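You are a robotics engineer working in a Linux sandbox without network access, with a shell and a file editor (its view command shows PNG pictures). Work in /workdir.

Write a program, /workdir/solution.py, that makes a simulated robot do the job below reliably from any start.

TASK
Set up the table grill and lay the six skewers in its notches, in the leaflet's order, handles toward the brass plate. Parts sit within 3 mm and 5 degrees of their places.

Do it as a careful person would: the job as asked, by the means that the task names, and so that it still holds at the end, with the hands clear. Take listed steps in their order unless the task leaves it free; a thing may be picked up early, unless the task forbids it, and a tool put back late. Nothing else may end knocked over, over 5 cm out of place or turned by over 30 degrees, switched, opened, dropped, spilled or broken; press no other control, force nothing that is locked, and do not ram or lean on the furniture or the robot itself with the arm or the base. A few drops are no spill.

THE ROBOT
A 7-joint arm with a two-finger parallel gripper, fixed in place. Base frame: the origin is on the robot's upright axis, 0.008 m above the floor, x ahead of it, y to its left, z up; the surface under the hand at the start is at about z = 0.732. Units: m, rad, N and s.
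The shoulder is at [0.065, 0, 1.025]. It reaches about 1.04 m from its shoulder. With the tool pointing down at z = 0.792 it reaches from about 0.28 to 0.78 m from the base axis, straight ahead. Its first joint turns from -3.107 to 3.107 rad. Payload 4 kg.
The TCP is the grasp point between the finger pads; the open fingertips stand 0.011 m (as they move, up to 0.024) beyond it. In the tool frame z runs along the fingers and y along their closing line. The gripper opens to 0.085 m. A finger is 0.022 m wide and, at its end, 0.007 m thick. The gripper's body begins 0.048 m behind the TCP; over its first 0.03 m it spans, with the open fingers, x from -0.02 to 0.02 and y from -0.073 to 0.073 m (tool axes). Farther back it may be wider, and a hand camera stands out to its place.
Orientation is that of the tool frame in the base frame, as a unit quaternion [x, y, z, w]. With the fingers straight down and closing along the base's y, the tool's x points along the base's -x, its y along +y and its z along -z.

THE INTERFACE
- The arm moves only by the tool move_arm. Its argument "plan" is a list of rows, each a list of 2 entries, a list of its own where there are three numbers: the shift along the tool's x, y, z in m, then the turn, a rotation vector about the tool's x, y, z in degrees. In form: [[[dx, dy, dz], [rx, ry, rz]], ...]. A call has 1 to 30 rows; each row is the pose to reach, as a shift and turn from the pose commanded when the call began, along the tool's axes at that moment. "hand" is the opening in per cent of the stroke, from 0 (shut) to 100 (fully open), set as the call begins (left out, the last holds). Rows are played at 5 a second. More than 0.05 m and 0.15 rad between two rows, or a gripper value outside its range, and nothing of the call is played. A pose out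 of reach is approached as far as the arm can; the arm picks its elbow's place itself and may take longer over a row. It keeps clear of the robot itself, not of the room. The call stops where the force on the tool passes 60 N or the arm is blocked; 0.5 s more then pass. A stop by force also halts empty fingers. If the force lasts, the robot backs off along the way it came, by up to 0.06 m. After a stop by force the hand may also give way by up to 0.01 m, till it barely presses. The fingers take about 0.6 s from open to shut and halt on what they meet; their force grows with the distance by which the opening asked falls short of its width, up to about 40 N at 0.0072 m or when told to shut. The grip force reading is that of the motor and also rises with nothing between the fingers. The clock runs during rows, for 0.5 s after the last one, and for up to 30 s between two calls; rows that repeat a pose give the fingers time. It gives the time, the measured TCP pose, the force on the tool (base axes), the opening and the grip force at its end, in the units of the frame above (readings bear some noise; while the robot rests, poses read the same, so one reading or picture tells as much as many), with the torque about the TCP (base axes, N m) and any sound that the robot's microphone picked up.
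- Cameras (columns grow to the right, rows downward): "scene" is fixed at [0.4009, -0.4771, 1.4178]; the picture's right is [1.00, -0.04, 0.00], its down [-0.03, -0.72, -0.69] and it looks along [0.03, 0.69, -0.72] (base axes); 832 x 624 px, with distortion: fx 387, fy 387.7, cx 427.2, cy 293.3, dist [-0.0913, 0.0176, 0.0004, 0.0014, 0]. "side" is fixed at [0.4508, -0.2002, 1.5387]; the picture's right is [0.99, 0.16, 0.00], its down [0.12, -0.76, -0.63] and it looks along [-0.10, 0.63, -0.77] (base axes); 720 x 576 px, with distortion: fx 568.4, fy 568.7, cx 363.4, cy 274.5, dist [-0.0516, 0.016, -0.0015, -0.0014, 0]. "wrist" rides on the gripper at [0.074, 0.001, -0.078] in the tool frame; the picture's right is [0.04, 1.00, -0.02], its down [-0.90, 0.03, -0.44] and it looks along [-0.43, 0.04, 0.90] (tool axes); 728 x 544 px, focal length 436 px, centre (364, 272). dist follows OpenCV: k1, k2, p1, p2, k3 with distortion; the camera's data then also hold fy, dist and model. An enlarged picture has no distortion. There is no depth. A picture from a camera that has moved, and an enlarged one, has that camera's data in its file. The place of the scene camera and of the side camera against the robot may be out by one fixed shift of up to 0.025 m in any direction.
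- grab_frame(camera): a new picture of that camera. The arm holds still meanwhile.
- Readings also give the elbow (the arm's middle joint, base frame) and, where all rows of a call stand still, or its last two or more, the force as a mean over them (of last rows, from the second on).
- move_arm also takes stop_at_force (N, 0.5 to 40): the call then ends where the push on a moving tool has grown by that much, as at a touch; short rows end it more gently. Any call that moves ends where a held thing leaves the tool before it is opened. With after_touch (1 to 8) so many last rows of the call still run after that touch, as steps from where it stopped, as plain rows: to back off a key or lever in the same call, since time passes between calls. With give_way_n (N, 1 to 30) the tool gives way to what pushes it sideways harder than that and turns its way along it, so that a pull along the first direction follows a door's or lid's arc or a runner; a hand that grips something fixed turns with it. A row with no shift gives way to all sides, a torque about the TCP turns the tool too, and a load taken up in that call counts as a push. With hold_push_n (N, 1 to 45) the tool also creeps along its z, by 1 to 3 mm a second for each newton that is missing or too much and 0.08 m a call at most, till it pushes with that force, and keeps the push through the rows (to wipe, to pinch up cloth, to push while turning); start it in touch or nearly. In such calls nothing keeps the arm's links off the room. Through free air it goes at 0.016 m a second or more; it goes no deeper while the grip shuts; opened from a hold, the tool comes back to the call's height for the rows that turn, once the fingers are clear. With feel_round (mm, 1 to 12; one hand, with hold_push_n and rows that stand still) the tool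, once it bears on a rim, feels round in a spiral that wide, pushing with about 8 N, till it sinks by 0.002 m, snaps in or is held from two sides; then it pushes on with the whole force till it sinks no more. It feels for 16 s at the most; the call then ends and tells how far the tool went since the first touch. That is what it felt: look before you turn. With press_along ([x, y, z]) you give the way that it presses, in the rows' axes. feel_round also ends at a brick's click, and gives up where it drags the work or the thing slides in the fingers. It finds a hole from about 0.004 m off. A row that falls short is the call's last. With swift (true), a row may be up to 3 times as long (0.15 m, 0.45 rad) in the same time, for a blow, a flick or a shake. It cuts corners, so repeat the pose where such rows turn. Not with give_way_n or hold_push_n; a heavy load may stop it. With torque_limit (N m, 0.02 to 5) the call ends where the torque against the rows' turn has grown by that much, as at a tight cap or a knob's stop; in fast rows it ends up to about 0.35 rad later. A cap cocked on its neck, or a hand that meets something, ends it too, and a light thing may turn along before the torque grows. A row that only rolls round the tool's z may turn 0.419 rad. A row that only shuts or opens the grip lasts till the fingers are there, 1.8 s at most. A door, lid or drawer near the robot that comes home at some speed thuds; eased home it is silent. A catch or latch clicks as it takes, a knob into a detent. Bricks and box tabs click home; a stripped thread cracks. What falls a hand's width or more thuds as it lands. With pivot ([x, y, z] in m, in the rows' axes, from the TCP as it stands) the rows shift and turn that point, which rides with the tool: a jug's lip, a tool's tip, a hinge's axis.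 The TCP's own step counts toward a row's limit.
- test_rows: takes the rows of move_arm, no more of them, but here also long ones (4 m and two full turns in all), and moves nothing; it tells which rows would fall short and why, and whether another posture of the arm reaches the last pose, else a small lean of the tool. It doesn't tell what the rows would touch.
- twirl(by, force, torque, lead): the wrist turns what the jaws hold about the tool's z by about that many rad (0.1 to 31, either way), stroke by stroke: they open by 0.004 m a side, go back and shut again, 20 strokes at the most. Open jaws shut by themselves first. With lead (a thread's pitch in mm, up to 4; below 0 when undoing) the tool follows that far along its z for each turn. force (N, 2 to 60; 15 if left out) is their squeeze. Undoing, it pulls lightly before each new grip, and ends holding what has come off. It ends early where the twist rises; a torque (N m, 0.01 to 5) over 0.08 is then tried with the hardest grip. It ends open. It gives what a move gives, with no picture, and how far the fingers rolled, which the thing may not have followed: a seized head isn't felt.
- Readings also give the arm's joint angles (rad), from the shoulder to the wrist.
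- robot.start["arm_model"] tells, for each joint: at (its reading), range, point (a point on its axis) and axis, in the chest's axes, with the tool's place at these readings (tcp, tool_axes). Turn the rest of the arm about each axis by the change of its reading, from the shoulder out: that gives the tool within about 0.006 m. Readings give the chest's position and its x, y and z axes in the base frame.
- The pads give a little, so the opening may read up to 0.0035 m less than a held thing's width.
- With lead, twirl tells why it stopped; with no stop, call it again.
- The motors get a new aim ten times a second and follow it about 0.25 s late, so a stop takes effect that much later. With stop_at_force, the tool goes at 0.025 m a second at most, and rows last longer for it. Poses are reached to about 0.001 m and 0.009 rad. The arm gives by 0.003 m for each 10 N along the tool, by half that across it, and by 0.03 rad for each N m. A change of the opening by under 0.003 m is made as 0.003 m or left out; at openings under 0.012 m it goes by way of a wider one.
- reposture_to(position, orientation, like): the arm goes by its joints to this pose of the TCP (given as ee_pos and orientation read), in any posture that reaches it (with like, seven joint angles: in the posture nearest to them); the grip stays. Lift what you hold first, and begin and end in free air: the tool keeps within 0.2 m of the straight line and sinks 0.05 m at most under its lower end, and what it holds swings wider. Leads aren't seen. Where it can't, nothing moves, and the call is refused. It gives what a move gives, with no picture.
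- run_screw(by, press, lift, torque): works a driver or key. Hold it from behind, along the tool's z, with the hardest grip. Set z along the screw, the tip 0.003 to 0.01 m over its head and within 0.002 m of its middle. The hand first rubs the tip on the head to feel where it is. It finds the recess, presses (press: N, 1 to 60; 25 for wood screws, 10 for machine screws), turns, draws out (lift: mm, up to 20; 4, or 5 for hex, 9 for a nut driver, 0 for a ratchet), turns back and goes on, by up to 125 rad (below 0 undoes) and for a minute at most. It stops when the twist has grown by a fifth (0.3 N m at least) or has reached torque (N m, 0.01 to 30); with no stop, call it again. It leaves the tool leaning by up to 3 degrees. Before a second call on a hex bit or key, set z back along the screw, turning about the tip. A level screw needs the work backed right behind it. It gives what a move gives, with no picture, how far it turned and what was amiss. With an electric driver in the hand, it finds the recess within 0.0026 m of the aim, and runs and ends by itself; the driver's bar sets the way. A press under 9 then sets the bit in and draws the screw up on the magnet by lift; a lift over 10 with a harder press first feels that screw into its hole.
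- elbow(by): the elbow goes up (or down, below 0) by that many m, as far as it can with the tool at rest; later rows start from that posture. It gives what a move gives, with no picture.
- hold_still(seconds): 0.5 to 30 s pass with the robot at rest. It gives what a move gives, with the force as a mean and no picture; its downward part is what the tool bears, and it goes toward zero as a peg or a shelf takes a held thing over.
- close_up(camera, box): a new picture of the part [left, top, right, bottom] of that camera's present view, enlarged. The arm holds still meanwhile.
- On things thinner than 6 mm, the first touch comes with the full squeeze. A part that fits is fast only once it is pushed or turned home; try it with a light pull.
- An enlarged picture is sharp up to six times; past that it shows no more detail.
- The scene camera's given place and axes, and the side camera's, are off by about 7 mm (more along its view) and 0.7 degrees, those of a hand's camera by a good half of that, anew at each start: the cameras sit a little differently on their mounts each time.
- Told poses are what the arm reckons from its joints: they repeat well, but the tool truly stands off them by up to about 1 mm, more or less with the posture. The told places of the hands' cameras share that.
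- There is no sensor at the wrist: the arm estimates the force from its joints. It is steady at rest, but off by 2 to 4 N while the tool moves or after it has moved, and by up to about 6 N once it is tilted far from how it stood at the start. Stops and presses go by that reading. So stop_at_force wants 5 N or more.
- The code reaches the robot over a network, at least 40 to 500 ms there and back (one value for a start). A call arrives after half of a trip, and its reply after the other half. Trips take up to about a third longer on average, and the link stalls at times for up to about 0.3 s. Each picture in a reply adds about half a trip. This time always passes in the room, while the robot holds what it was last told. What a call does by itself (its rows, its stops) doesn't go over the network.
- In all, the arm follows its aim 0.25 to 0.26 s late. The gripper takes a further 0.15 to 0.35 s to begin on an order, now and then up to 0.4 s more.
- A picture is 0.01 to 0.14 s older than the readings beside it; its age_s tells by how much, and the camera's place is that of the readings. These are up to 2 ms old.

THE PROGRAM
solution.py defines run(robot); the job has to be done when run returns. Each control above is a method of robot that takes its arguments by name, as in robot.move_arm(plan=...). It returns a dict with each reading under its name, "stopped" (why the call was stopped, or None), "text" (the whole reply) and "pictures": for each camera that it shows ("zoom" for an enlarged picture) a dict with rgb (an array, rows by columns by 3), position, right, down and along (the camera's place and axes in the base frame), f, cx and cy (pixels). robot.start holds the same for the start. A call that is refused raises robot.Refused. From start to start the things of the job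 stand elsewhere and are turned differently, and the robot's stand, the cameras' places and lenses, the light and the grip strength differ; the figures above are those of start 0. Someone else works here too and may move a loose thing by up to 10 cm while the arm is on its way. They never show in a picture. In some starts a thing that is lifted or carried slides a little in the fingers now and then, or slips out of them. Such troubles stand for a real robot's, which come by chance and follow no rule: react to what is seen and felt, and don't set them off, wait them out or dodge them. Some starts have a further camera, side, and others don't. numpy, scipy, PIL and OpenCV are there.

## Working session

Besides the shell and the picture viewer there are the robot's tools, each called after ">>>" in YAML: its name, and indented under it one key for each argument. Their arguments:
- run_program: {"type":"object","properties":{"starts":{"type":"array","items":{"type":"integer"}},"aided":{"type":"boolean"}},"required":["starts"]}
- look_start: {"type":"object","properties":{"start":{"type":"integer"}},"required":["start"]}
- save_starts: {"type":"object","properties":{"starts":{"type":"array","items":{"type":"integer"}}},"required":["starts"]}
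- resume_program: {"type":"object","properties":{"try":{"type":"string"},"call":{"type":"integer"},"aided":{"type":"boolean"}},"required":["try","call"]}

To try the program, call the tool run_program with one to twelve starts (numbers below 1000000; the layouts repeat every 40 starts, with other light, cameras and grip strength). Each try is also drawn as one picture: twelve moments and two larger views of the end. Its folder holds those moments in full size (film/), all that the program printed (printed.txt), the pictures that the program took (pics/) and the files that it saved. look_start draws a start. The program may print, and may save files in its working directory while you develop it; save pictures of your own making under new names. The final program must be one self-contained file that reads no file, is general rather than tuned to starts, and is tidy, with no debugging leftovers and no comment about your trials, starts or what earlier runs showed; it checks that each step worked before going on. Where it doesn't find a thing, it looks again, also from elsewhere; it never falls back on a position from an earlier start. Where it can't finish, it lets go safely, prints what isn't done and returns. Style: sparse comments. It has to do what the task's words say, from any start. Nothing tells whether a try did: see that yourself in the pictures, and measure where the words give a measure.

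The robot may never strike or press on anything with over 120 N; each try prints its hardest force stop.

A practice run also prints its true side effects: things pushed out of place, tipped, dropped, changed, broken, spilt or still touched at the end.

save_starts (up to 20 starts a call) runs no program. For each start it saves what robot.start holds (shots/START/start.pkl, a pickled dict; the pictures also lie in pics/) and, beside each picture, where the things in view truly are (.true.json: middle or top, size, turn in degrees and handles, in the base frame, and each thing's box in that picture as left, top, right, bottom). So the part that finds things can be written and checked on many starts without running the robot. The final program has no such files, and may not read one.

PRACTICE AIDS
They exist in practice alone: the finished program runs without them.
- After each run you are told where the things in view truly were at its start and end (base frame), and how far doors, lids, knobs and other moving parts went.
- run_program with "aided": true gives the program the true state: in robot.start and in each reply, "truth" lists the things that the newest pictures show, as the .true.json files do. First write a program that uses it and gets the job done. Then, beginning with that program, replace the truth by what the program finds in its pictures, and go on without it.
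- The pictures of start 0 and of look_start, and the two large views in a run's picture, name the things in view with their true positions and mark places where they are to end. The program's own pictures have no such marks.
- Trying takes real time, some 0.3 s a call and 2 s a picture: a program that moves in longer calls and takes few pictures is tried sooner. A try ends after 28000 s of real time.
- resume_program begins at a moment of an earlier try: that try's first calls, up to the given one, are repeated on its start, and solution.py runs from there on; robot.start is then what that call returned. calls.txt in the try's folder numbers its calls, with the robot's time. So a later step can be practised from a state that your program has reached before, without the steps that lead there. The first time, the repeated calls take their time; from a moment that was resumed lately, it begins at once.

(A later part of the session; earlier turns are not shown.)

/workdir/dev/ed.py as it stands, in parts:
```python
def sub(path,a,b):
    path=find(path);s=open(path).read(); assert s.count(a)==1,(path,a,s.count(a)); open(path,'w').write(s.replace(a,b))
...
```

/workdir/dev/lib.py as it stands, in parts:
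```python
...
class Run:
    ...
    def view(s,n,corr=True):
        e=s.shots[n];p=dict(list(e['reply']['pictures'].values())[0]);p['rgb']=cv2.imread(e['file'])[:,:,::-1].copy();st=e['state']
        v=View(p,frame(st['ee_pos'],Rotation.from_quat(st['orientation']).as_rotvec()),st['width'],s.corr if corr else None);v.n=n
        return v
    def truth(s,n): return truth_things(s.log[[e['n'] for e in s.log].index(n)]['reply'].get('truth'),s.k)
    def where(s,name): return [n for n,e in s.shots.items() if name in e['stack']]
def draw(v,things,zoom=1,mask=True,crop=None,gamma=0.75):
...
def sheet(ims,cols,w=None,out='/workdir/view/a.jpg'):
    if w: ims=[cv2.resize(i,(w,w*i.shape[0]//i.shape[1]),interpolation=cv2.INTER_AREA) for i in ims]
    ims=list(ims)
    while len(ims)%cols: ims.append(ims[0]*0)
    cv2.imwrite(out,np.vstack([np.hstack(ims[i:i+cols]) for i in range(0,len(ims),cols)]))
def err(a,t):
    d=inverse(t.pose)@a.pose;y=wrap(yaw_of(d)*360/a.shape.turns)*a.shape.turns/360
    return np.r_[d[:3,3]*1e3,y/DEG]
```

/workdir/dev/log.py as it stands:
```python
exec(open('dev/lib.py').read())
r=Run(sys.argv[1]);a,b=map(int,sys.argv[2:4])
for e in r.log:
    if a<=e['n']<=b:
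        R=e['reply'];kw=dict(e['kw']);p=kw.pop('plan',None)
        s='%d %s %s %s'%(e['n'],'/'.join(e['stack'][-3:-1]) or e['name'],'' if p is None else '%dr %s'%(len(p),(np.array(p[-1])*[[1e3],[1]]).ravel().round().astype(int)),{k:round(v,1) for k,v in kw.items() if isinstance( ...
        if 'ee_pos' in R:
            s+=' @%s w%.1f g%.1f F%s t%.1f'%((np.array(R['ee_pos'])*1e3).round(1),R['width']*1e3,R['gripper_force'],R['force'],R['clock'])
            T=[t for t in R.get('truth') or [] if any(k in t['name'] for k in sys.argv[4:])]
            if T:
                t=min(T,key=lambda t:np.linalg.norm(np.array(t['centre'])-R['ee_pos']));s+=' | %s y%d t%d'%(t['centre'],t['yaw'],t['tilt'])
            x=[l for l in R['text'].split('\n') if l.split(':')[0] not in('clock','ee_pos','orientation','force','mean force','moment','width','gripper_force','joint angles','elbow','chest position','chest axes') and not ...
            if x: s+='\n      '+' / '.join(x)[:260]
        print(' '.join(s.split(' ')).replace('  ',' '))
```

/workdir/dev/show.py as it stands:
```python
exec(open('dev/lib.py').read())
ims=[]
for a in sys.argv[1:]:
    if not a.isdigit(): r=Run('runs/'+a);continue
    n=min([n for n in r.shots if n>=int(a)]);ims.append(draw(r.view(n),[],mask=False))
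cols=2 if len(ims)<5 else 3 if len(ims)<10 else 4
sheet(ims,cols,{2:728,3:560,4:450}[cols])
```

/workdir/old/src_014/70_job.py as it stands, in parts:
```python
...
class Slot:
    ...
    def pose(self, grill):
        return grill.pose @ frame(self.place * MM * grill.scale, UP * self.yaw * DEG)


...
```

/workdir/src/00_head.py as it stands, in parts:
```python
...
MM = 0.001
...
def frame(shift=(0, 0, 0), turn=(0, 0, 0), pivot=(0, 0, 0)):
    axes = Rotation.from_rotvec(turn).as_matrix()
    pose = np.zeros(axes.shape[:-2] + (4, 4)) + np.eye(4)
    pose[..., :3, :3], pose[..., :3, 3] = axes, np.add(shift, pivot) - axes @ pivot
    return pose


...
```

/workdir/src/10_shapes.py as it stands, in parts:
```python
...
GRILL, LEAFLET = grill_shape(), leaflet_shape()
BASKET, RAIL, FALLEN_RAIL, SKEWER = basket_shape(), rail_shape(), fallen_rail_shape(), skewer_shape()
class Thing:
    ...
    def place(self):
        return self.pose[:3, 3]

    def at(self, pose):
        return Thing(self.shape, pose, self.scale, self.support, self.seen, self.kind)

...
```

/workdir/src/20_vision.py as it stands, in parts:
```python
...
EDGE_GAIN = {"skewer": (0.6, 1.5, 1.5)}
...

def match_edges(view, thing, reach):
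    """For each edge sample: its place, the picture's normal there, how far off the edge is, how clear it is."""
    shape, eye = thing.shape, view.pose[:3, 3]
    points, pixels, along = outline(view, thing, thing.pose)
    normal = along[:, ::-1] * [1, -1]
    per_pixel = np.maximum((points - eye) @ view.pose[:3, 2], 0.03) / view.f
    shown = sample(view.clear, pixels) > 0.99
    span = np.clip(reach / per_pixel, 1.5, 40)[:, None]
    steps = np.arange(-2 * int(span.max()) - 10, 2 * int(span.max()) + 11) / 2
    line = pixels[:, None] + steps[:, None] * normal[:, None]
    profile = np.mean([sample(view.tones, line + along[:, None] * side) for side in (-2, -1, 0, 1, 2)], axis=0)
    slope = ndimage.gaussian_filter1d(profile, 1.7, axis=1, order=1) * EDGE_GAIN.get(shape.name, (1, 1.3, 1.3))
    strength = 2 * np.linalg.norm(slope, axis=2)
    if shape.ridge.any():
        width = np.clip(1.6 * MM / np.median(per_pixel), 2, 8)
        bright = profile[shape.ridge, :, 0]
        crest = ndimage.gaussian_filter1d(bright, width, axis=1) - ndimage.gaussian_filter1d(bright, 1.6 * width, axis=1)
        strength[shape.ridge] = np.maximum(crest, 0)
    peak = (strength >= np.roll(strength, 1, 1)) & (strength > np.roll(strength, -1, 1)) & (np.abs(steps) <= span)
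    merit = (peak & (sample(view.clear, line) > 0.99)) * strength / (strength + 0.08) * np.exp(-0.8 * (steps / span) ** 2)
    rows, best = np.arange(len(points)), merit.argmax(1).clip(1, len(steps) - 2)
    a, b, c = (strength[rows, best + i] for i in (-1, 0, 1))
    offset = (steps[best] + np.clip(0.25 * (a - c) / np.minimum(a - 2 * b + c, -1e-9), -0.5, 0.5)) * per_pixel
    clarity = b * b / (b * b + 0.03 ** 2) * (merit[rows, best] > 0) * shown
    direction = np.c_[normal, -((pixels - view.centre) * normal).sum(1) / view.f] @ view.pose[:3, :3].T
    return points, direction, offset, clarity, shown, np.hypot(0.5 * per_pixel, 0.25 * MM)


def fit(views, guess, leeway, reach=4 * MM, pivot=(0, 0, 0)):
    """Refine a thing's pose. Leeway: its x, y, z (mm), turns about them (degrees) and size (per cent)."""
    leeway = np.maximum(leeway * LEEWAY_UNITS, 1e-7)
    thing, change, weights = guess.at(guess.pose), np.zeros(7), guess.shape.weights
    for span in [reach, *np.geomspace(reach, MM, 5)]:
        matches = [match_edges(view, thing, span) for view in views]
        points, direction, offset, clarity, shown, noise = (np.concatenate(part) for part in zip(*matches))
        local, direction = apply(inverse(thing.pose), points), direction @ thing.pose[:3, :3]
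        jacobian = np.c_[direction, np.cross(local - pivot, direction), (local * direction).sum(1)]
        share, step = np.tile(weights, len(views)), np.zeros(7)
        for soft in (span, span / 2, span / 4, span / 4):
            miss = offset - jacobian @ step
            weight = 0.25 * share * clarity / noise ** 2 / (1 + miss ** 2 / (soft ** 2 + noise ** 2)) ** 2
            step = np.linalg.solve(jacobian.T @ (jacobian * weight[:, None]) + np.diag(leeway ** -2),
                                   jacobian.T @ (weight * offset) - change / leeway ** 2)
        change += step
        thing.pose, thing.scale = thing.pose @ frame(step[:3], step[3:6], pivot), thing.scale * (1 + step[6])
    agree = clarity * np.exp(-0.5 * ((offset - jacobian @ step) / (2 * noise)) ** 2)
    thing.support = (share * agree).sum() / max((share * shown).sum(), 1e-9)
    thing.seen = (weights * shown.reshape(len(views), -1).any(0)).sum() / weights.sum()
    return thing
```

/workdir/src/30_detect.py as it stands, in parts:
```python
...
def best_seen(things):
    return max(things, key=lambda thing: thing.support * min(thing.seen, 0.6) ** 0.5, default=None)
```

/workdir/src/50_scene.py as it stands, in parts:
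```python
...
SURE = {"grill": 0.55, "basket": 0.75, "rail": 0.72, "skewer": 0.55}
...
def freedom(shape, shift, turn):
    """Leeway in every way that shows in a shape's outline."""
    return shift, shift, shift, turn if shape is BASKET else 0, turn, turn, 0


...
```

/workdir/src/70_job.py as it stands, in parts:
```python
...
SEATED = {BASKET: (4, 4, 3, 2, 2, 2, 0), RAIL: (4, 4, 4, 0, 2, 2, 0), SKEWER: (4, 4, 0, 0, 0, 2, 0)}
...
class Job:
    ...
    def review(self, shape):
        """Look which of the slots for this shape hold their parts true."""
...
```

```bash
cd /workdir && cat > /tmp/a.py <<'E'
exec(open('dev/lib.py').read())
ims=[]
for d in ('019_start51','019_start54'):
    r=Run('runs/'+d);ns=sorted(r.shots)[-2:]
    for t in r.truth(ns[-1]): print(d,t.kind,{k:v for k,v in t.raw.items() if k in('centre','yaw','tilt','size')})
    for n in ns: ims.append(draw(r.view(n),[],zoom=1.3,mask=False))
sheet(ims,2)
E
python3 /tmp/a.py
```

```text
019_start51 grill {'centre': [0.468, 0.567, 0.78], 'size': [0.285, 0.121, 0.083], 'yaw': -22.0, 'tilt': 0}
019_start51 basket {'centre': [0.41, 0.592, 0.788], 'size': [0.116, 0.091, 0.047], 'yaw': -23.0, 'tilt': 0}
019_start51 basket {'centre': [0.526, 0.544, 0.788], 'size': [0.116, 0.091, 0.047], 'yaw': 158.0, 'tilt': 0}
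019_start51 rail {'centre': [0.488, 0.617, 0.823], 'size': [0.249, 0.013, 0.025], 'yaw': 158.0, 'tilt': 0}
019_start51 rail {'centre': [0.448, 0.517, 0.823], 'size': [0.249, 0.013, 0.025], 'yaw': 158.0, 'tilt': 0}
019_start51 mince {'centre': [0.476, 0.537, 0.827], 'size': [0.02, 0.192, 0.02], 'yaw': -22.0, 'tilt': 10}
019_start51 chicken {'centre': [0.406, 0.567, 0.827], 'size': [0.02, 0.192, 0.02], 'yaw': 158.0, 'tilt': 100}
019_start51 pepper {'centre': [0.441, 0.552, 0.827], 'size': [0.02, 0.192, 0.02], 'yaw': -22.0, 'tilt': 10}
019_start51 mince {'centre': [0.37, 0.58, 0.827], 'size': [0.02, 0.192, 0.02], 'yaw': -22.0, 'tilt': 10}
019_start51 chicken {'centre': [0.512, 0.524, 0.827], 'size': [0.02, 0.192, 0.02], 'yaw': -22.0, 'tilt': 10}
019_start51 pepper {'centre': [0.547, 0.509, 0.827], 'size': [0.02, 0.192, 0.02], 'yaw': -23.0, 'tilt': 10}
019_start54 grill {'centre': [0.403, 0.607, 0.781], 'size': [0.302, 0.129, 0.087], 'yaw': -62.0, 'tilt': 0}
019_start54 basket {'centre': [0.372, 0.664, 0.789], 'size': [0.123, 0.096, 0.05], 'yaw': -62.0, 'tilt': 0}
019_start54 basket {'centre': [0.434, 0.549, 0.789], 'size': [0.123, 0.096, 0.05], 'yaw': -62.0, 'tilt': 0}
019_start54 rail {'centre': [0.352, 0.579, 0.826], 'size': [0.263, 0.014, 0.026], 'yaw': -62.0, 'tilt': 0}
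019_start54 rail {'centre': [0.453, 0.634, 0.826], 'size': [0.263, 0.014, 0.026], 'yaw': -62.0, 'tilt': 0}
019_start54 mince {'centre': [0.39, 0.576, 0.83], 'size': [0.021, 0.203, 0.021], 'yaw': -62.0, 'tilt': 9}
019_start54 chicken {'centre': [0.352, 0.648, 0.83], 'size': [0.021, 0.203, 0.021], 'yaw': -62.0, 'tilt': 9}
019_start54 pepper {'centre': [0.426, 0.505, 0.83], 'size': [0.021, 0.203, 0.021], 'yaw': -62.0, 'tilt': 9}
019_start54 mince {'centre': [0.328, 0.68, 0.83], 'size': [0.021, 0.203, 0.021], 'yaw': -62.0, 'tilt': 2}
019_start54 chicken {'centre': [0.408, 0.541, 0.83], 'size': [0.021, 0.203, 0.021], 'yaw': -62.0, 'tilt': 9}
019_start54 pepper {'centre': [0.371, 0.611, 0.83], 'size': [0.021, 0.203, 0.021], 'yaw': -62.0, 'tilt': 9}
```

View /workdir/view/a.jpg

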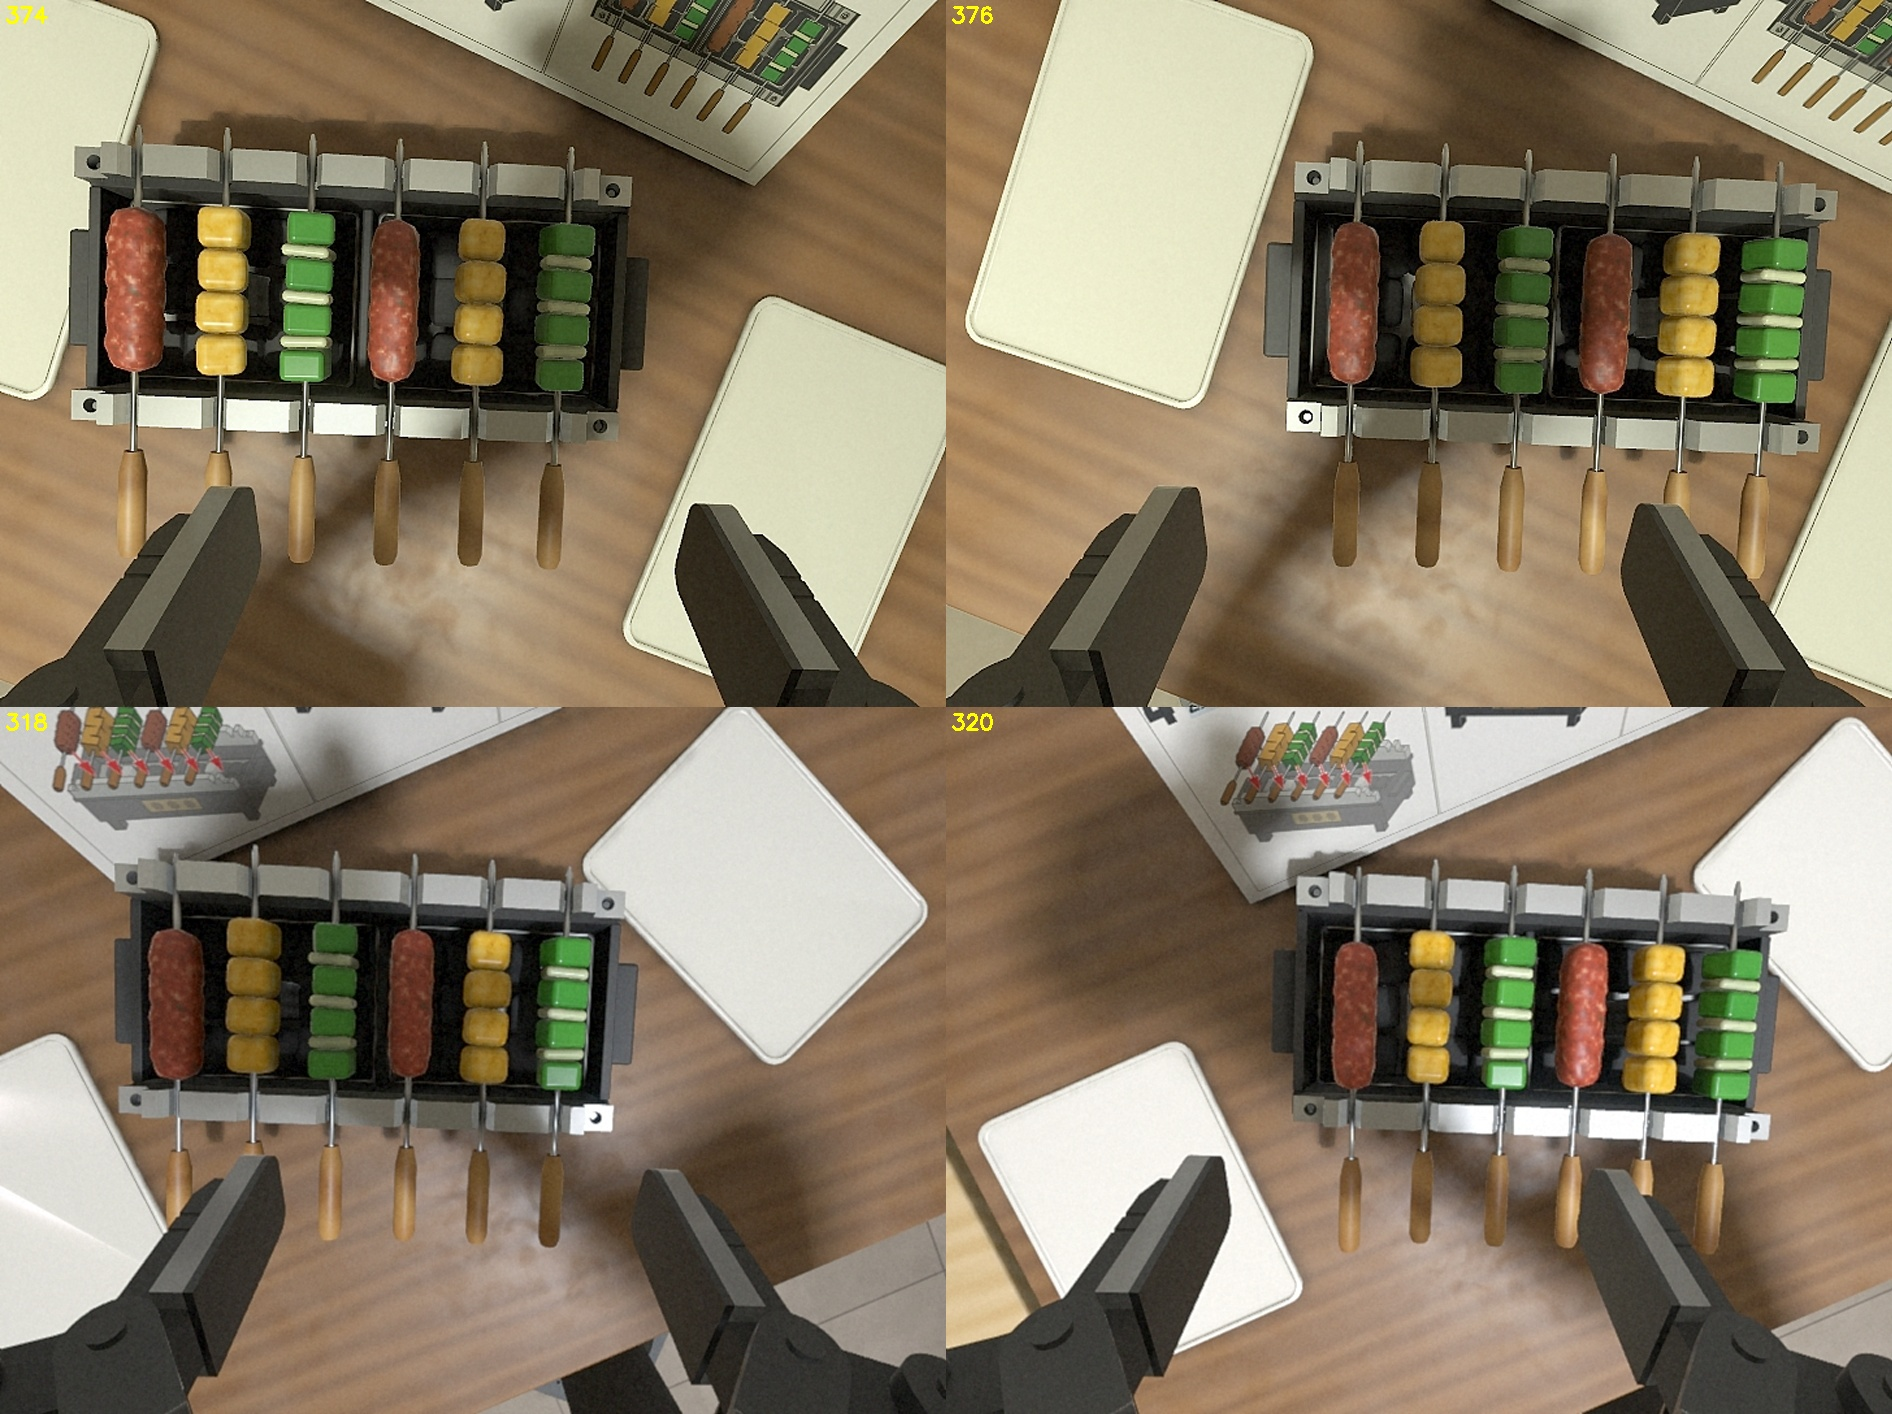

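```bash
cd /workdir
nproc; free -g | head -2; cat > dev/bench.py <<'E'
exec(open('dev/lib.py').read())
def dbg(*a,**k): pass
def chk(a): return ''
from multiprocessing import Pool
cv2.setNumThreads(1)
def runs(pre=('013','014','019','02','03','04')):
    return [d for p in pre for d in sorted(glob.glob('runs/%s*'%p)) if os.path.exists(d+'/corr.npy') and os.path.exists(d+'/log.pkl')]
def pairs(r):
    ns=r.where('look_twice');out=[];i=0
    while i+1<len(ns):
        if r.shots[ns[i]]['stack']==r.shots[ns[i+1]]['stack'] and ns[i+1]-ns[i]<5: out.append((ns[i],ns[i+1],'review' if 'look_at_grill' in r.shots[ns[i]]['stack'] else 'examine'));i+=2
        else: i+=1
    return out
def both(r,a,b):
    T=r.truth(b);return T+[t for t in r.truth(a) if all(np.linalg.norm(t.place-u.place)>0.005 for u in T)]
def pct(x,q=(0,2,10,50,90,100)): return np.percentile(x,q).round(2) if len(x) else None
def pmap(f,xs):
    with Pool(min(len(xs),os.cpu_count())) as p: return p.map(f,xs,1)
E
cat > /tmp/b.py <<'E'
exec(open('dev/bench.py').read())
src=open('src/20_vision.py').read()
old=src[src.index('    rows, best = np.arange'):src.index('    direction = np.c_[normal')]
new='''    rows, best = np.arange(len(points)), merit.argmax(1)
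    b = strength[rows, best]
    clarity = b * b / (b * b + 0.03 ** 2) * (merit[rows, best] > 0) * shown
    light = np.exp(G * profile @ np.linalg.inv(np.float32([[1 / 3, 1, 0], [1 / 3, -1, 1], [1 / 3, 0, -1]])))
    if G:
        sharp = np.linalg.norm(ndimage.gaussian_filter1d(light @ np.float32([[1 / 3, 1, 0], [1 / 3, -1, 1], [1 / 3, 0, -1]]), 1.7, axis=1, order=1) * EDGE_GAIN.get(shape.name, (1, 1.3, 1.3)), axis=2)
        strength[~shape.ridge] = sharp[~shape.ridge]
    best = (strength * (np.abs(steps - steps[best, None]) <= 1)).argmax(1).clip(1, len(steps) - 2)
    a, b, c = (strength[rows, best + i] for i in (-1, 0, 1))
    offset = (steps[best] + np.clip(0.25 * (a - c) / np.minimum(a - 2 * b + c, -1e-9), -0.5, 0.5)) * per_pixel
'''
s=src.replace(old,new);exec(s[s.index('def match_edges'):s.index('def fit(')])
GS=(0,0.5,1,1.6,2.2)
def job(d):
    global G
    r=Run(d);out=[]
    for a,b,what in pairs(r)[::2]:
        vs=[r.view(a),r.view(b)]
        nsk=sum(t.shape is SKEWER and t.place[2]>r.z+0.06 for t in both(r,a,b));nr=sum(t.shape is RAIL and t.place[2]>r.z+0.06 for t in both(r,a,b))
        for t in both(r,a,b):
            if t.tilt>12 or nr and t.shape in(BASKET,GRILL) or nsk and t.shape is RAIL: continue
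            row=[]
            for G in GS:
                f=fit(vs,t,freedom(t.shape,3,2),3*MM);row.append([f.support,*err(f,t)])
            if f.seen>0.9: out.append((t.kind,t.place[2]>r.z+0.02,row))
    return out
R=sum(pmap(job,runs()),[])
for key in sorted({x[:2] for x in R}):
    A=np.array([x[2] for x in R if x[:2]==key]);print(key,len(A))
    for i,g in enumerate(GS): print('   G',g,pct(A[:,i,0],(0,5,50)),'mean',A[:,i,1:].mean(0).round(2),'sd',A[:,i,1:].std(0).round(2))
E
time python3 /tmp/b.py
```

```text
2
               total        used        free      shared  buff/cache   available
Mem:               3           0           3           0           0           3
('basket', np.False_) 38
   G 0 [0.92 0.92 0.95] mean [ 0.2  -0.06  0.92  0.  ] sd [0.51 0.49 0.79 0.28]
   G 0.5 [0.92 0.92 0.94] mean [ 0.2  -0.06  0.92  0.  ] sd [0.51 0.49 0.8  0.28]
   G 1 [0.91 0.92 0.94] mean [ 0.21 -0.06  0.92  0.  ] sd [0.51 0.49 0.8  0.28]
   G 1.6 [0.9  0.91 0.94] mean [ 0.21 -0.06  0.92  0.  ] sd [0.51 0.49 0.8  0.28]
   G 2.2 [0.9  0.91 0.93] mean [ 0.2  -0.06  0.92  0.  ] sd [0.51 0.49 0.8  0.28]
('basket', np.True_) 22
   G 0 [0.75 0.77 0.94] mean [ 0.25 -0.37  0.4  -0.02] sd [0.5  1.35 1.27 0.33]
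   G 0.5 [0.74 0.76 0.93] mean [ 0.26 -0.37  0.4  -0.02] sd [0.5  1.34 1.26 0.33]
   G 1 [0.74 0.76 0.93] mean [ 0.26 -0.38  0.4  -0.02] sd [0.5  1.34 1.25 0.33]
   G 1.6 [0.74 0.75 0.93] mean [ 0.27 -0.38  0.4  -0.02] sd [0.5  1.34 1.25 0.33]
   G 2.2 [0.73 0.75 0.92] mean [ 0.27 -0.39  0.4  -0.02] sd [0.51 1.35 1.25 0.33]
('chicken', np.False_) 97
   G 0 [0.02 0.08 0.73] mean [-0.03 -0.09 -0.62  0.03] sd [0.8  0.67 1.05 0.39]
   G 0.5 [0.02 0.08 0.74] mean [-0.09 -0.04 -0.46  0.06] sd [0.81 0.7  0.92 0.4 ]
   G 1 [0.02 0.08 0.73] mean [-0.09 -0.05 -0.28  0.07] sd [0.73 0.71 0.88 0.4 ]
   G 1.6 [0.02 0.08 0.71] mean [-0.06 -0.06 -0.13  0.05] sd [0.74 0.73 0.8  0.38]
   G 2.2 [0.02 0.08 0.7 ] mean [-0.1  -0.04 -0.07  0.08] sd [0.73 0.71 0.84 0.41]
('chicken', np.True_) 75
   G 0 [0.13 0.19 0.67] mean [-0.4  -0.01  1.14  0.09] sd [0.71 0.62 1.37 0.41]
   G 0.5 [0.13 0.2  0.68] mean [-0.52 -0.04  0.77  0.05] sd [0.71 0.73 1.23 0.41]
   G 1 [0.12 0.2  0.67] mean [-0.56  0.05  0.54  0.11] sd [0.62 0.75 1.26 0.4 ]
   G 1.6 [0.12 0.19 0.64] mean [-0.57  0.    0.35  0.11] sd [0.66 0.75 1.12 0.41]
   G 2.2 [0.12 0.19 0.63] mean [-0.56  0.03  0.22  0.11] sd [0.67 0.74 1.09 0.41]
('grill', np.False_) 3
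   G 0 [0.85 0.85 0.89] mean [ 2.12 -0.08  2.56  0.19] sd [0.09 0.16 0.1  0.01]
   G 0.5 [0.85 0.85 0.89] mean [ 2.13 -0.09  2.58  0.19] sd [0.09 0.14 0.08 0.01]
   G 1 [0.85 0.85 0.88] mean [ 2.14 -0.09  2.61  0.18] sd [0.09 0.14 0.07 0.  ]
   G 1.6 [0.84 0.85 0.87] mean [ 2.15 -0.07  2.67  0.18] sd [0.09 0.15 0.07 0.01]
   G 2.2 [0.84 0.84 0.85] mean [ 2.16 -0.06  2.74  0.17] sd [0.09 0.17 0.09 0.01]
('mince', np.False_) 114
   G 0 [0.01 0.13 0.65] mean [-0.23  0.07 -0.19  0.06] sd [0.78 0.92 1.43 0.5 ]
   G 0.5 [0.01 0.14 0.63] mean [-0.23  0.05 -0.11  0.03] sd [0.79 0.87 1.39 0.48]
   G 1 [0.01 0.13 0.59] mean [-0.24  0.04  0.07  0.  ] sd [0.83 0.82 1.36 0.43]
   G 1.6 [0.01 0.13 0.59] mean [-0.2  -0.    0.29 -0.1 ] sd [0.77 0.8  1.29 0.5 ]
   G 2.2 [0.01 0.13 0.56] mean [-0.19 -0.03  0.44 -0.14] sd [0.78 0.77 1.25 0.52]
('mince', np.True_) 24
   G 0 [0.62 0.64 0.76] mean [ 0.24 -0.32  0.05  0.22] sd [0.52 0.41 0.96 0.42]
   G 0.5 [0.61 0.62 0.75] mean [ 0.34 -0.24  0.16  0.27] sd [0.48 0.72 0.99 0.38]
   G 1 [0.59 0.6  0.72] mean [ 0.21 -0.36  0.35  0.19] sd [0.48 0.84 1.44 0.36]
   G 1.6 [0.58 0.59 0.68] mean [ 0.05 -0.29  0.14  0.22] sd [0.6  0.68 1.36 0.32]
   G 2.2 [0.56 0.58 0.66] mean [-0.09 -0.29 -0.05  0.12] sd [0.72 0.6  1.27 0.34]
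('pepper', np.False_) 144
   G 0 [0.05 0.08 0.72] mean [ 0.08 -0.1  -0.17 -0.02] sd [0.88 0.61 0.85 0.41]
   G 0.5 [0.05 0.08 0.73] mean [ 0.   -0.12  0.08 -0.03] sd [0.85 0.62 0.83 0.42]
   G 1 [0.05 0.08 0.73] mean [-0.02 -0.13  0.37 -0.06] sd [0.89 0.6  0.86 0.41]
   G 1.6 [0.05 0.08 0.71] mean [-0.06 -0.13  0.56 -0.06] sd [0.9  0.63 0.92 0.43]
   G 2.2 [0.05 0.08 0.68] mean [-0.08 -0.1   0.66 -0.07] sd [0.93 0.65 0.99 0.47]
('pepper', np.True_) 62
   G 0 [0.16 0.24 0.68] mean [ 0.03 -0.29  1.06 -0.09] sd [0.65 0.66 1.16 0.58]
   G 0.5 [0.16 0.24 0.67] mean [-0.07 -0.3   0.86 -0.12] sd [0.63 0.54 1.27 0.46]
   G 1 [0.16 0.22 0.66] mean [-0.3  -0.32  1.21 -0.13] sd [0.69 0.53 1.35 0.44]
   G 1.6 [0.15 0.19 0.64] mean [-0.43 -0.29  1.42 -0.11] sd [0.69 0.59 1.3  0.46]
   G 2.2 [0.14 0.2  0.63] mean [-0.47 -0.3   1.47 -0.14] sd [0.73 0.6  1.28 0.48]
('rail', np.False_) 54
   G 0 [0.06 0.68 0.85] mean [ 0.22  0.25  0.38 -0.02] sd [0.77 0.64 0.89 0.28]
   G 0.5 [0.06 0.77 0.88] mean [ 0.23  0.21  0.29 -0.02] sd [0.77 0.61 0.84 0.27]
   G 1 [0.06 0.82 0.91] mean [ 0.23  0.18  0.22 -0.02] sd [0.78 0.59 0.8  0.27]
   G 1.6 [0.06 0.79 0.92] mean [ 0.18  0.15  0.17 -0.01] sd [0.71 0.58 0.76 0.29]
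   G 2.2 [0.05 0.81 0.92] mean [ 0.18  0.13  0.14 -0.01] sd [0.71 0.57 0.75 0.28]
('rail', np.True_) 27
   G 0 [0.22 0.27 0.78] mean [0.16 0.14 0.49 0.16] sd [0.85 0.64 1.07 0.29]
   G 0.5 [0.21 0.27 0.84] mean [0.18 0.18 0.41 0.18] sd [0.84 0.59 1.13 0.3 ]
   G 1 [0.21 0.26 0.86] mean [0.18 0.2  0.4  0.19] sd [0.82 0.59 1.11 0.36]
   G 1.6 [0.19 0.24 0.89] mean [0.13 0.23 0.37 0.22] sd [0.82 0.61 1.14 0.32]
   G 2.2 [0.18 0.26 0.89] mean [0.12 0.21 0.41 0.19] sd [0.81 0.63 1.04 0.37]
real	1m16.707s
user	2m24.519s
sys	0m0.596s
```

```bash
cd /workdir && cat dev/ed.py && python3 - <<'E'
exec(open('dev/ed.py').read())
sub('vision','''    rows, best = np.arange(len(points)), merit.argmax(1).clip(1, len(steps) - 2)
    a, b, c = (strength[rows, best + i] for i in (-1, 0, 1))
    offset = (steps[best] + np.clip(0.25 * (a - c) / np.minimum(a - 2 * b + c, -1e-9), -0.5, 0.5)) * per_pixel
    clarity = b * b / (b * b + 0.03 ** 2) * (merit[rows, best] > 0) * shown
''','''    rows, best = np.arange(len(points)), merit.argmax(1)
    clarity = (1 - 1 / (1 + (strength[rows, best] / 0.03) ** 2)) * (merit[rows, best] > 0) * shown
    if shape.tone != "food":
        # Glare on metal spreads: the true edge is where the brightness itself, not its log, changes fastest.
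        strength *= np.exp(1.3 * ndimage.gaussian_filter1d(profile[..., 0], 1.7, axis=1))
        best = (strength * (np.abs(steps - steps[best, None]) <= 1)).argmax(1)
    best = best.clip(1, len(steps) - 2)
    a, b, c = (strength[rows, best + i] for i in (-1, 0, 1))
    offset = (steps[best] + np.clip(0.25 * (a - c) / np.minimum(a - 2 * b + c, -1e-9), -0.5, 0.5)) * per_pixel
''')
E
cat > /tmp/b.py <<'E'
exec(open('dev/bench.py').read())
def job(d):
    r=Run(d);out=[];sk=[]
    for a,b,what in pairs(r):
        vs=[r.view(a),r.view(b)];T=both(r,a,b)
        nsk=sum(t.shape is SKEWER and t.place[2]>r.z+0.06 for t in T);nr=sum(t.shape is RAIL and t.place[2]>r.z+0.06 for t in T)
        for t in T:
            if t.tilt>12 or nr and t.shape in(BASKET,GRILL) or nsk and t.shape is RAIL: continue
            if t.shape is not SKEWER:
                f=fit(vs,t,freedom(t.shape,3,2),3*MM)
                if f.seen>0.9: out.append((t.kind,t.place[2]>r.z+0.02,[f.support,*err(f,t)],d,b))
            elif what=='review' and t.place[2]>r.z+0.08 and nsk in(1,3,6):
                t0=fit(vs,t,freedom(t.shape,1,.3),2*MM);row=[]
                for dx in (-5.5,-3,0,3,5.5):
                    g=t.at(t.pose@frame((dx*MM,0,0)))
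                    fs=[fit(vs,g.at(g.pose@frame((s*MM,0,0))),SEATED[SKEWER],3*MM) for s in (0,-4,4,-8,8)]
                    row.append([err(fs[0],t)[0],err(best_seen(fs),t)[0],best_seen(fs).support])
                sk.append((t.kind,row,d,b))
    return out,sk
R=pmap(job,runs(('014','019')));S=sum([x[1] for x in R],[]);R=sum([x[0] for x in R],[])
for key in sorted({x[:2] for x in R}):
    A=np.array([x[2] for x in R if x[:2]==key]);print(key,len(A),pct(A[:,0],(0,5,50)),'mean',A[:,1:].mean(0).round(2),'sd',A[:,1:].std(0).round(2))
print([(x[0],round(x[2][0],2),x[3][5:],x[4]) for x in R if x[2][0]<0.72])
for k in('mince','chicken','pepper'):
    A=np.array([x[1] for x in S if x[0]==k]);print(k,len(A),'single',pct(A[:,:,0]),'multi',pct(A[:,:,1]),'sup',pct(A[:,:,2]))
for x in S:
    A=np.array(x[1])
    if np.abs(A[:,1]).max()>2: print(x[0],x[2:],A[:,1].round(1),A[:,2].round(2))
E
time python3 /tmp/b.py
```

```text
def sub(path,a,b):
    path=find(path);s=open(path).read(); assert s.count(a)==1,(path,a,s.count(a)); open(path,'w').write(s.replace(a,b))
def cut(path,a,b,new):
    path=find(path);s=open(path).read(); i=s.index(a); j=s.index(b,i) if b else len(s); open(path,'w').write(s[:i]+new+s[j:])
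def find(p):
    import glob
    return p if '/' in p else glob.glob('/workdir/src/*%s.py'%p)[0]
('basket', np.False_) 38 [0.89 0.9  0.93] mean [ 0.11 -0.06  1.05 -0.  ] sd [0.62 0.45 0.79 0.27]
('basket', np.True_) 78 [0.73 0.84 0.92] mean [ 0.18 -0.26  0.23 -0.02] sd [0.63 1.1  1.   0.32]
('grill', np.False_) 42 [0.81 0.84 0.86] mean [ 0.42 -0.15  0.85 -0.04] sd [0.88 0.47 1.02 0.24]
('rail', np.False_) 92 [0.26 0.84 0.92] mean [ 0.26  0.16  0.16 -0.04] sd [0.79 0.6  0.8  0.26]
('rail', np.True_) 79 [0.16 0.28 0.91] mean [ 0.01  0.08  0.04 -0.01] sd [0.69 0.62 1.01 0.37]
[('rail', np.float64(0.16), '014_start58', 108), ('rail', np.float64(0.2), '014_start58', 112), ('rail', np.float64(0.33), '014_start58', 183), ('rail', np.float64(0.28), '014_start58', 187), ('rail', np.float64(0.29), '014_start58', 225), ('rail', np.float64(0.28), '014_start58', 229), ('rail', np.float64(0.25), '014_start58', 254), ('rail', np.float64(0.28), '014_start58', 258), ('rail', np.float64(0.29), '014_start58', 333), ('rail', np.float64(0.26), '014_start58', 337), ('rail', np.float64(0.33), '014_start58', 337), ('rail', np.float64(0.34), '014_start58', 341), ('rail', np.float64(0.25), '014_start58', 363), ('rail', np.float64(0.27), '014_start58', 367), ('rail', np.float64(0.67), '014_start62', 151)]
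mince 49 single [-7.87 -7.01 -5.59  0.    5.36  7.32] multi [-1.   -0.95 -0.46  0.34  1.21  1.88] sup [0.54 0.56 0.69 0.74 0.78 0.81]
chicken 70 single [-7.2  -6.37 -5.24 -0.01  4.64  7.03] multi [-14.76  -8.28  -2.16  -0.21   0.68  13.77] sup [0.2  0.23 0.34 0.66 0.74 0.78]
pepper 68 single [-8.16 -6.87 -5.64  0.15  5.25  9.35] multi [-8.4  -4.6  -1.04  0.07  0.5  15.16] sup [0.15 0.18 0.4  0.67 0.75 0.77]
chicken ('runs/014_start58', 509) [-2.2 -2.3 -7.1 -2.2 -2.2] [0.25 0.26 0.26 0.25 0.25]
pepper ('runs/014_start58', 509) [-3.  -3.1 -8.4 -2.5 -3.1] [0.27 0.28 0.27 0.27 0.28]
chicken ('runs/014_start58', 537) [-2.2 -3.4 -3.4 -2.2 -2.2] [0.28 0.24 0.24 0.28 0.27]
pepper ('runs/014_start58', 537) [-7.6 -7.6 -7.6 -6.2 -2.9] [0.32 0.31 0.31 0.28 0.27]
chicken ('runs/014_start58', 983) [-2.5 -2.5 -4.1 12.5 12.5] [0.35 0.35 0.34 0.37 0.37]
pepper ('runs/014_start58', 983) [ 0.8 -6.1  0.8  0.8 15.2] [0.39 0.38 0.38 0.39 0.4 ]
chicken ('runs/014_start58', 1008) [-4.6  0.8  0.8 -4.6  0.8] [0.37 0.38 0.38 0.37 0.38]
pepper ('runs/014_start58', 1008) [ 2.  -4.6  2.   2.  -4.6] [0.38 0.38 0.38 0.38 0.38]
chicken ('runs/014_start58', 1034) [-6.2 -6.2 -6.2 -6.3 -6.1] [0.21 0.21 0.21 0.2  0.2 ]
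pepper ('runs/014_start58', 1034) [-2.  -2.  -2.  12.1 12.3] [0.18 0.18 0.18 0.19 0.19]
chicken ('runs/014_start58', 1064) [-14.8   5.7   9.    5.8   9. ] [0.36 0.38 0.39 0.38 0.39]
pepper ('runs/014_start58', 1064) [-2.2  0.1  0.1 13.3  0.1] [0.34 0.34 0.35 0.33 0.35]
chicken ('runs/014_start58', 1094) [-6.7 -6.7 -6.7  5.5 13.7] [0.23 0.23 0.24 0.24 0.23]
pepper ('runs/014_start58', 1094) [-2.3 -2.  -2.1 -2.1 -2. ] [0.15 0.15 0.15 0.15 0.15]
chicken ('runs/014_start58', 1121) [-1.8 -1.8  3.5 -1.8 -1.8] [0.37 0.38 0.36 0.37 0.37]
chicken ('runs/014_start58', 1150) [-9.7 -7.9 -9.7 10.6 13.8] [0.32 0.33 0.32 0.32 0.32]
chicken ('runs/014_start58', 1178) [-2.4  4.9  4.9  4.9  4.9] [0.33 0.34 0.35 0.34 0.34]
chicken ('runs/014_start58', 1208) [-6.1 -6.1 -6.1  3.9  1.2] [0.35 0.35 0.35 0.33 0.33]
chicken ('runs/014_start58', 1236) [-8.3 -8.3 -8.3 12.4 12.5] [0.38 0.37 0.38 0.38 0.38]
chicken ('runs/014_start58', 1263) [-13.4 -13.4  -0.8  -0.8  -0.8] [0.25 0.26 0.25 0.25 0.25]
chicken ('runs/014_start58', 1291) [2.1 2.1 2.  2.1 2.1] [0.4  0.41 0.41 0.4  0.4 ]
real	0m43.963s
user	1m25.178s
sys	0m0.799s
```

```bash
cd /workdir && sed -i "s/if os.path.exists(d+'\/corr.npy') and/if '014_start58' not in d and os.path.exists(d+'\/corr.npy') and/" dev/bench.py && python3 dev/show.py 019_start51 162 188 191 203 208 221 225 237 243; python3 dev/log.py runs/019_start51 189 194 | cut -c1-250;  python3 dev/log.py runs/019_start51 224 228 | cut -c1-250
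```

```text
189 approach/grip 1r [0 0 0 0 0 0] {'hand': 28.8} @[ 331.8 568.4 1028.2] w23.9 g0.1 F[0.1, -0.3, 0.9] t286.1
190 approach/go 29r [ -15 -128 229  32  -4 -163] @[240.5 683.5 809.9] w23.9 g0.0 F[-0.6, -0.5, -0.5] t292.5
191 approach/still_there 
192 approach/move 11r [ 0 0 40 0 0 0] {'stop_at_force': 7} @[240.7 683.8 786.8] w23.9 g0.1 F[0.1, -1.1, 1.3] t295.1
   stopped in row 9: the force on the tool changed by as much as was asked; the commanded pose now lies on the row's line, as far along as the tool got
193 release/grip 1r [0 0 0 0 0 0] {'hand': 28.8} @[240.5 683.9 786.8] w23.9 g0.1 F[0.0, -1.0, 1.0] t295.9
194 let_go/move 3r [ 0  0 -35  0  0  0] @[240.3 683.5 821. ] w23.9 g0.1 F[-0.4, 0.0, 0.1] t297.1
224 approach/go 2r [ 3 0 31 0 0 0] @[261.2 702.6 810.2] w24.8 g0.0 F[0.1, -0.4, 1.4] t353.5
225 approach/still_there 
226 approach/move 11r [ 0 0 40 0 0 0] {'stop_at_force': 7} @[265.2 705.8 778.4] w24.8 g0.0 F[1.7, -1.1, 2.4] t356.7
   stopped in row 11: the force on the tool changed by as much as was asked; the commanded pose now lies on the row's line, as far along as the tool got
227 release/grip 1r [0 0 0 0 0 0] {'hand': 28.8} @[263.9 705. 778.4] w24.8 g0.0 F[1.3, 0.6, 1.4] t357.5
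228 let_go/move 3r [ 0  0 -35  0  0  0] @[260.6 701.9 812. ] w24.8 g0.1 F[1.0, -0.1, -0.5] t358.7
```

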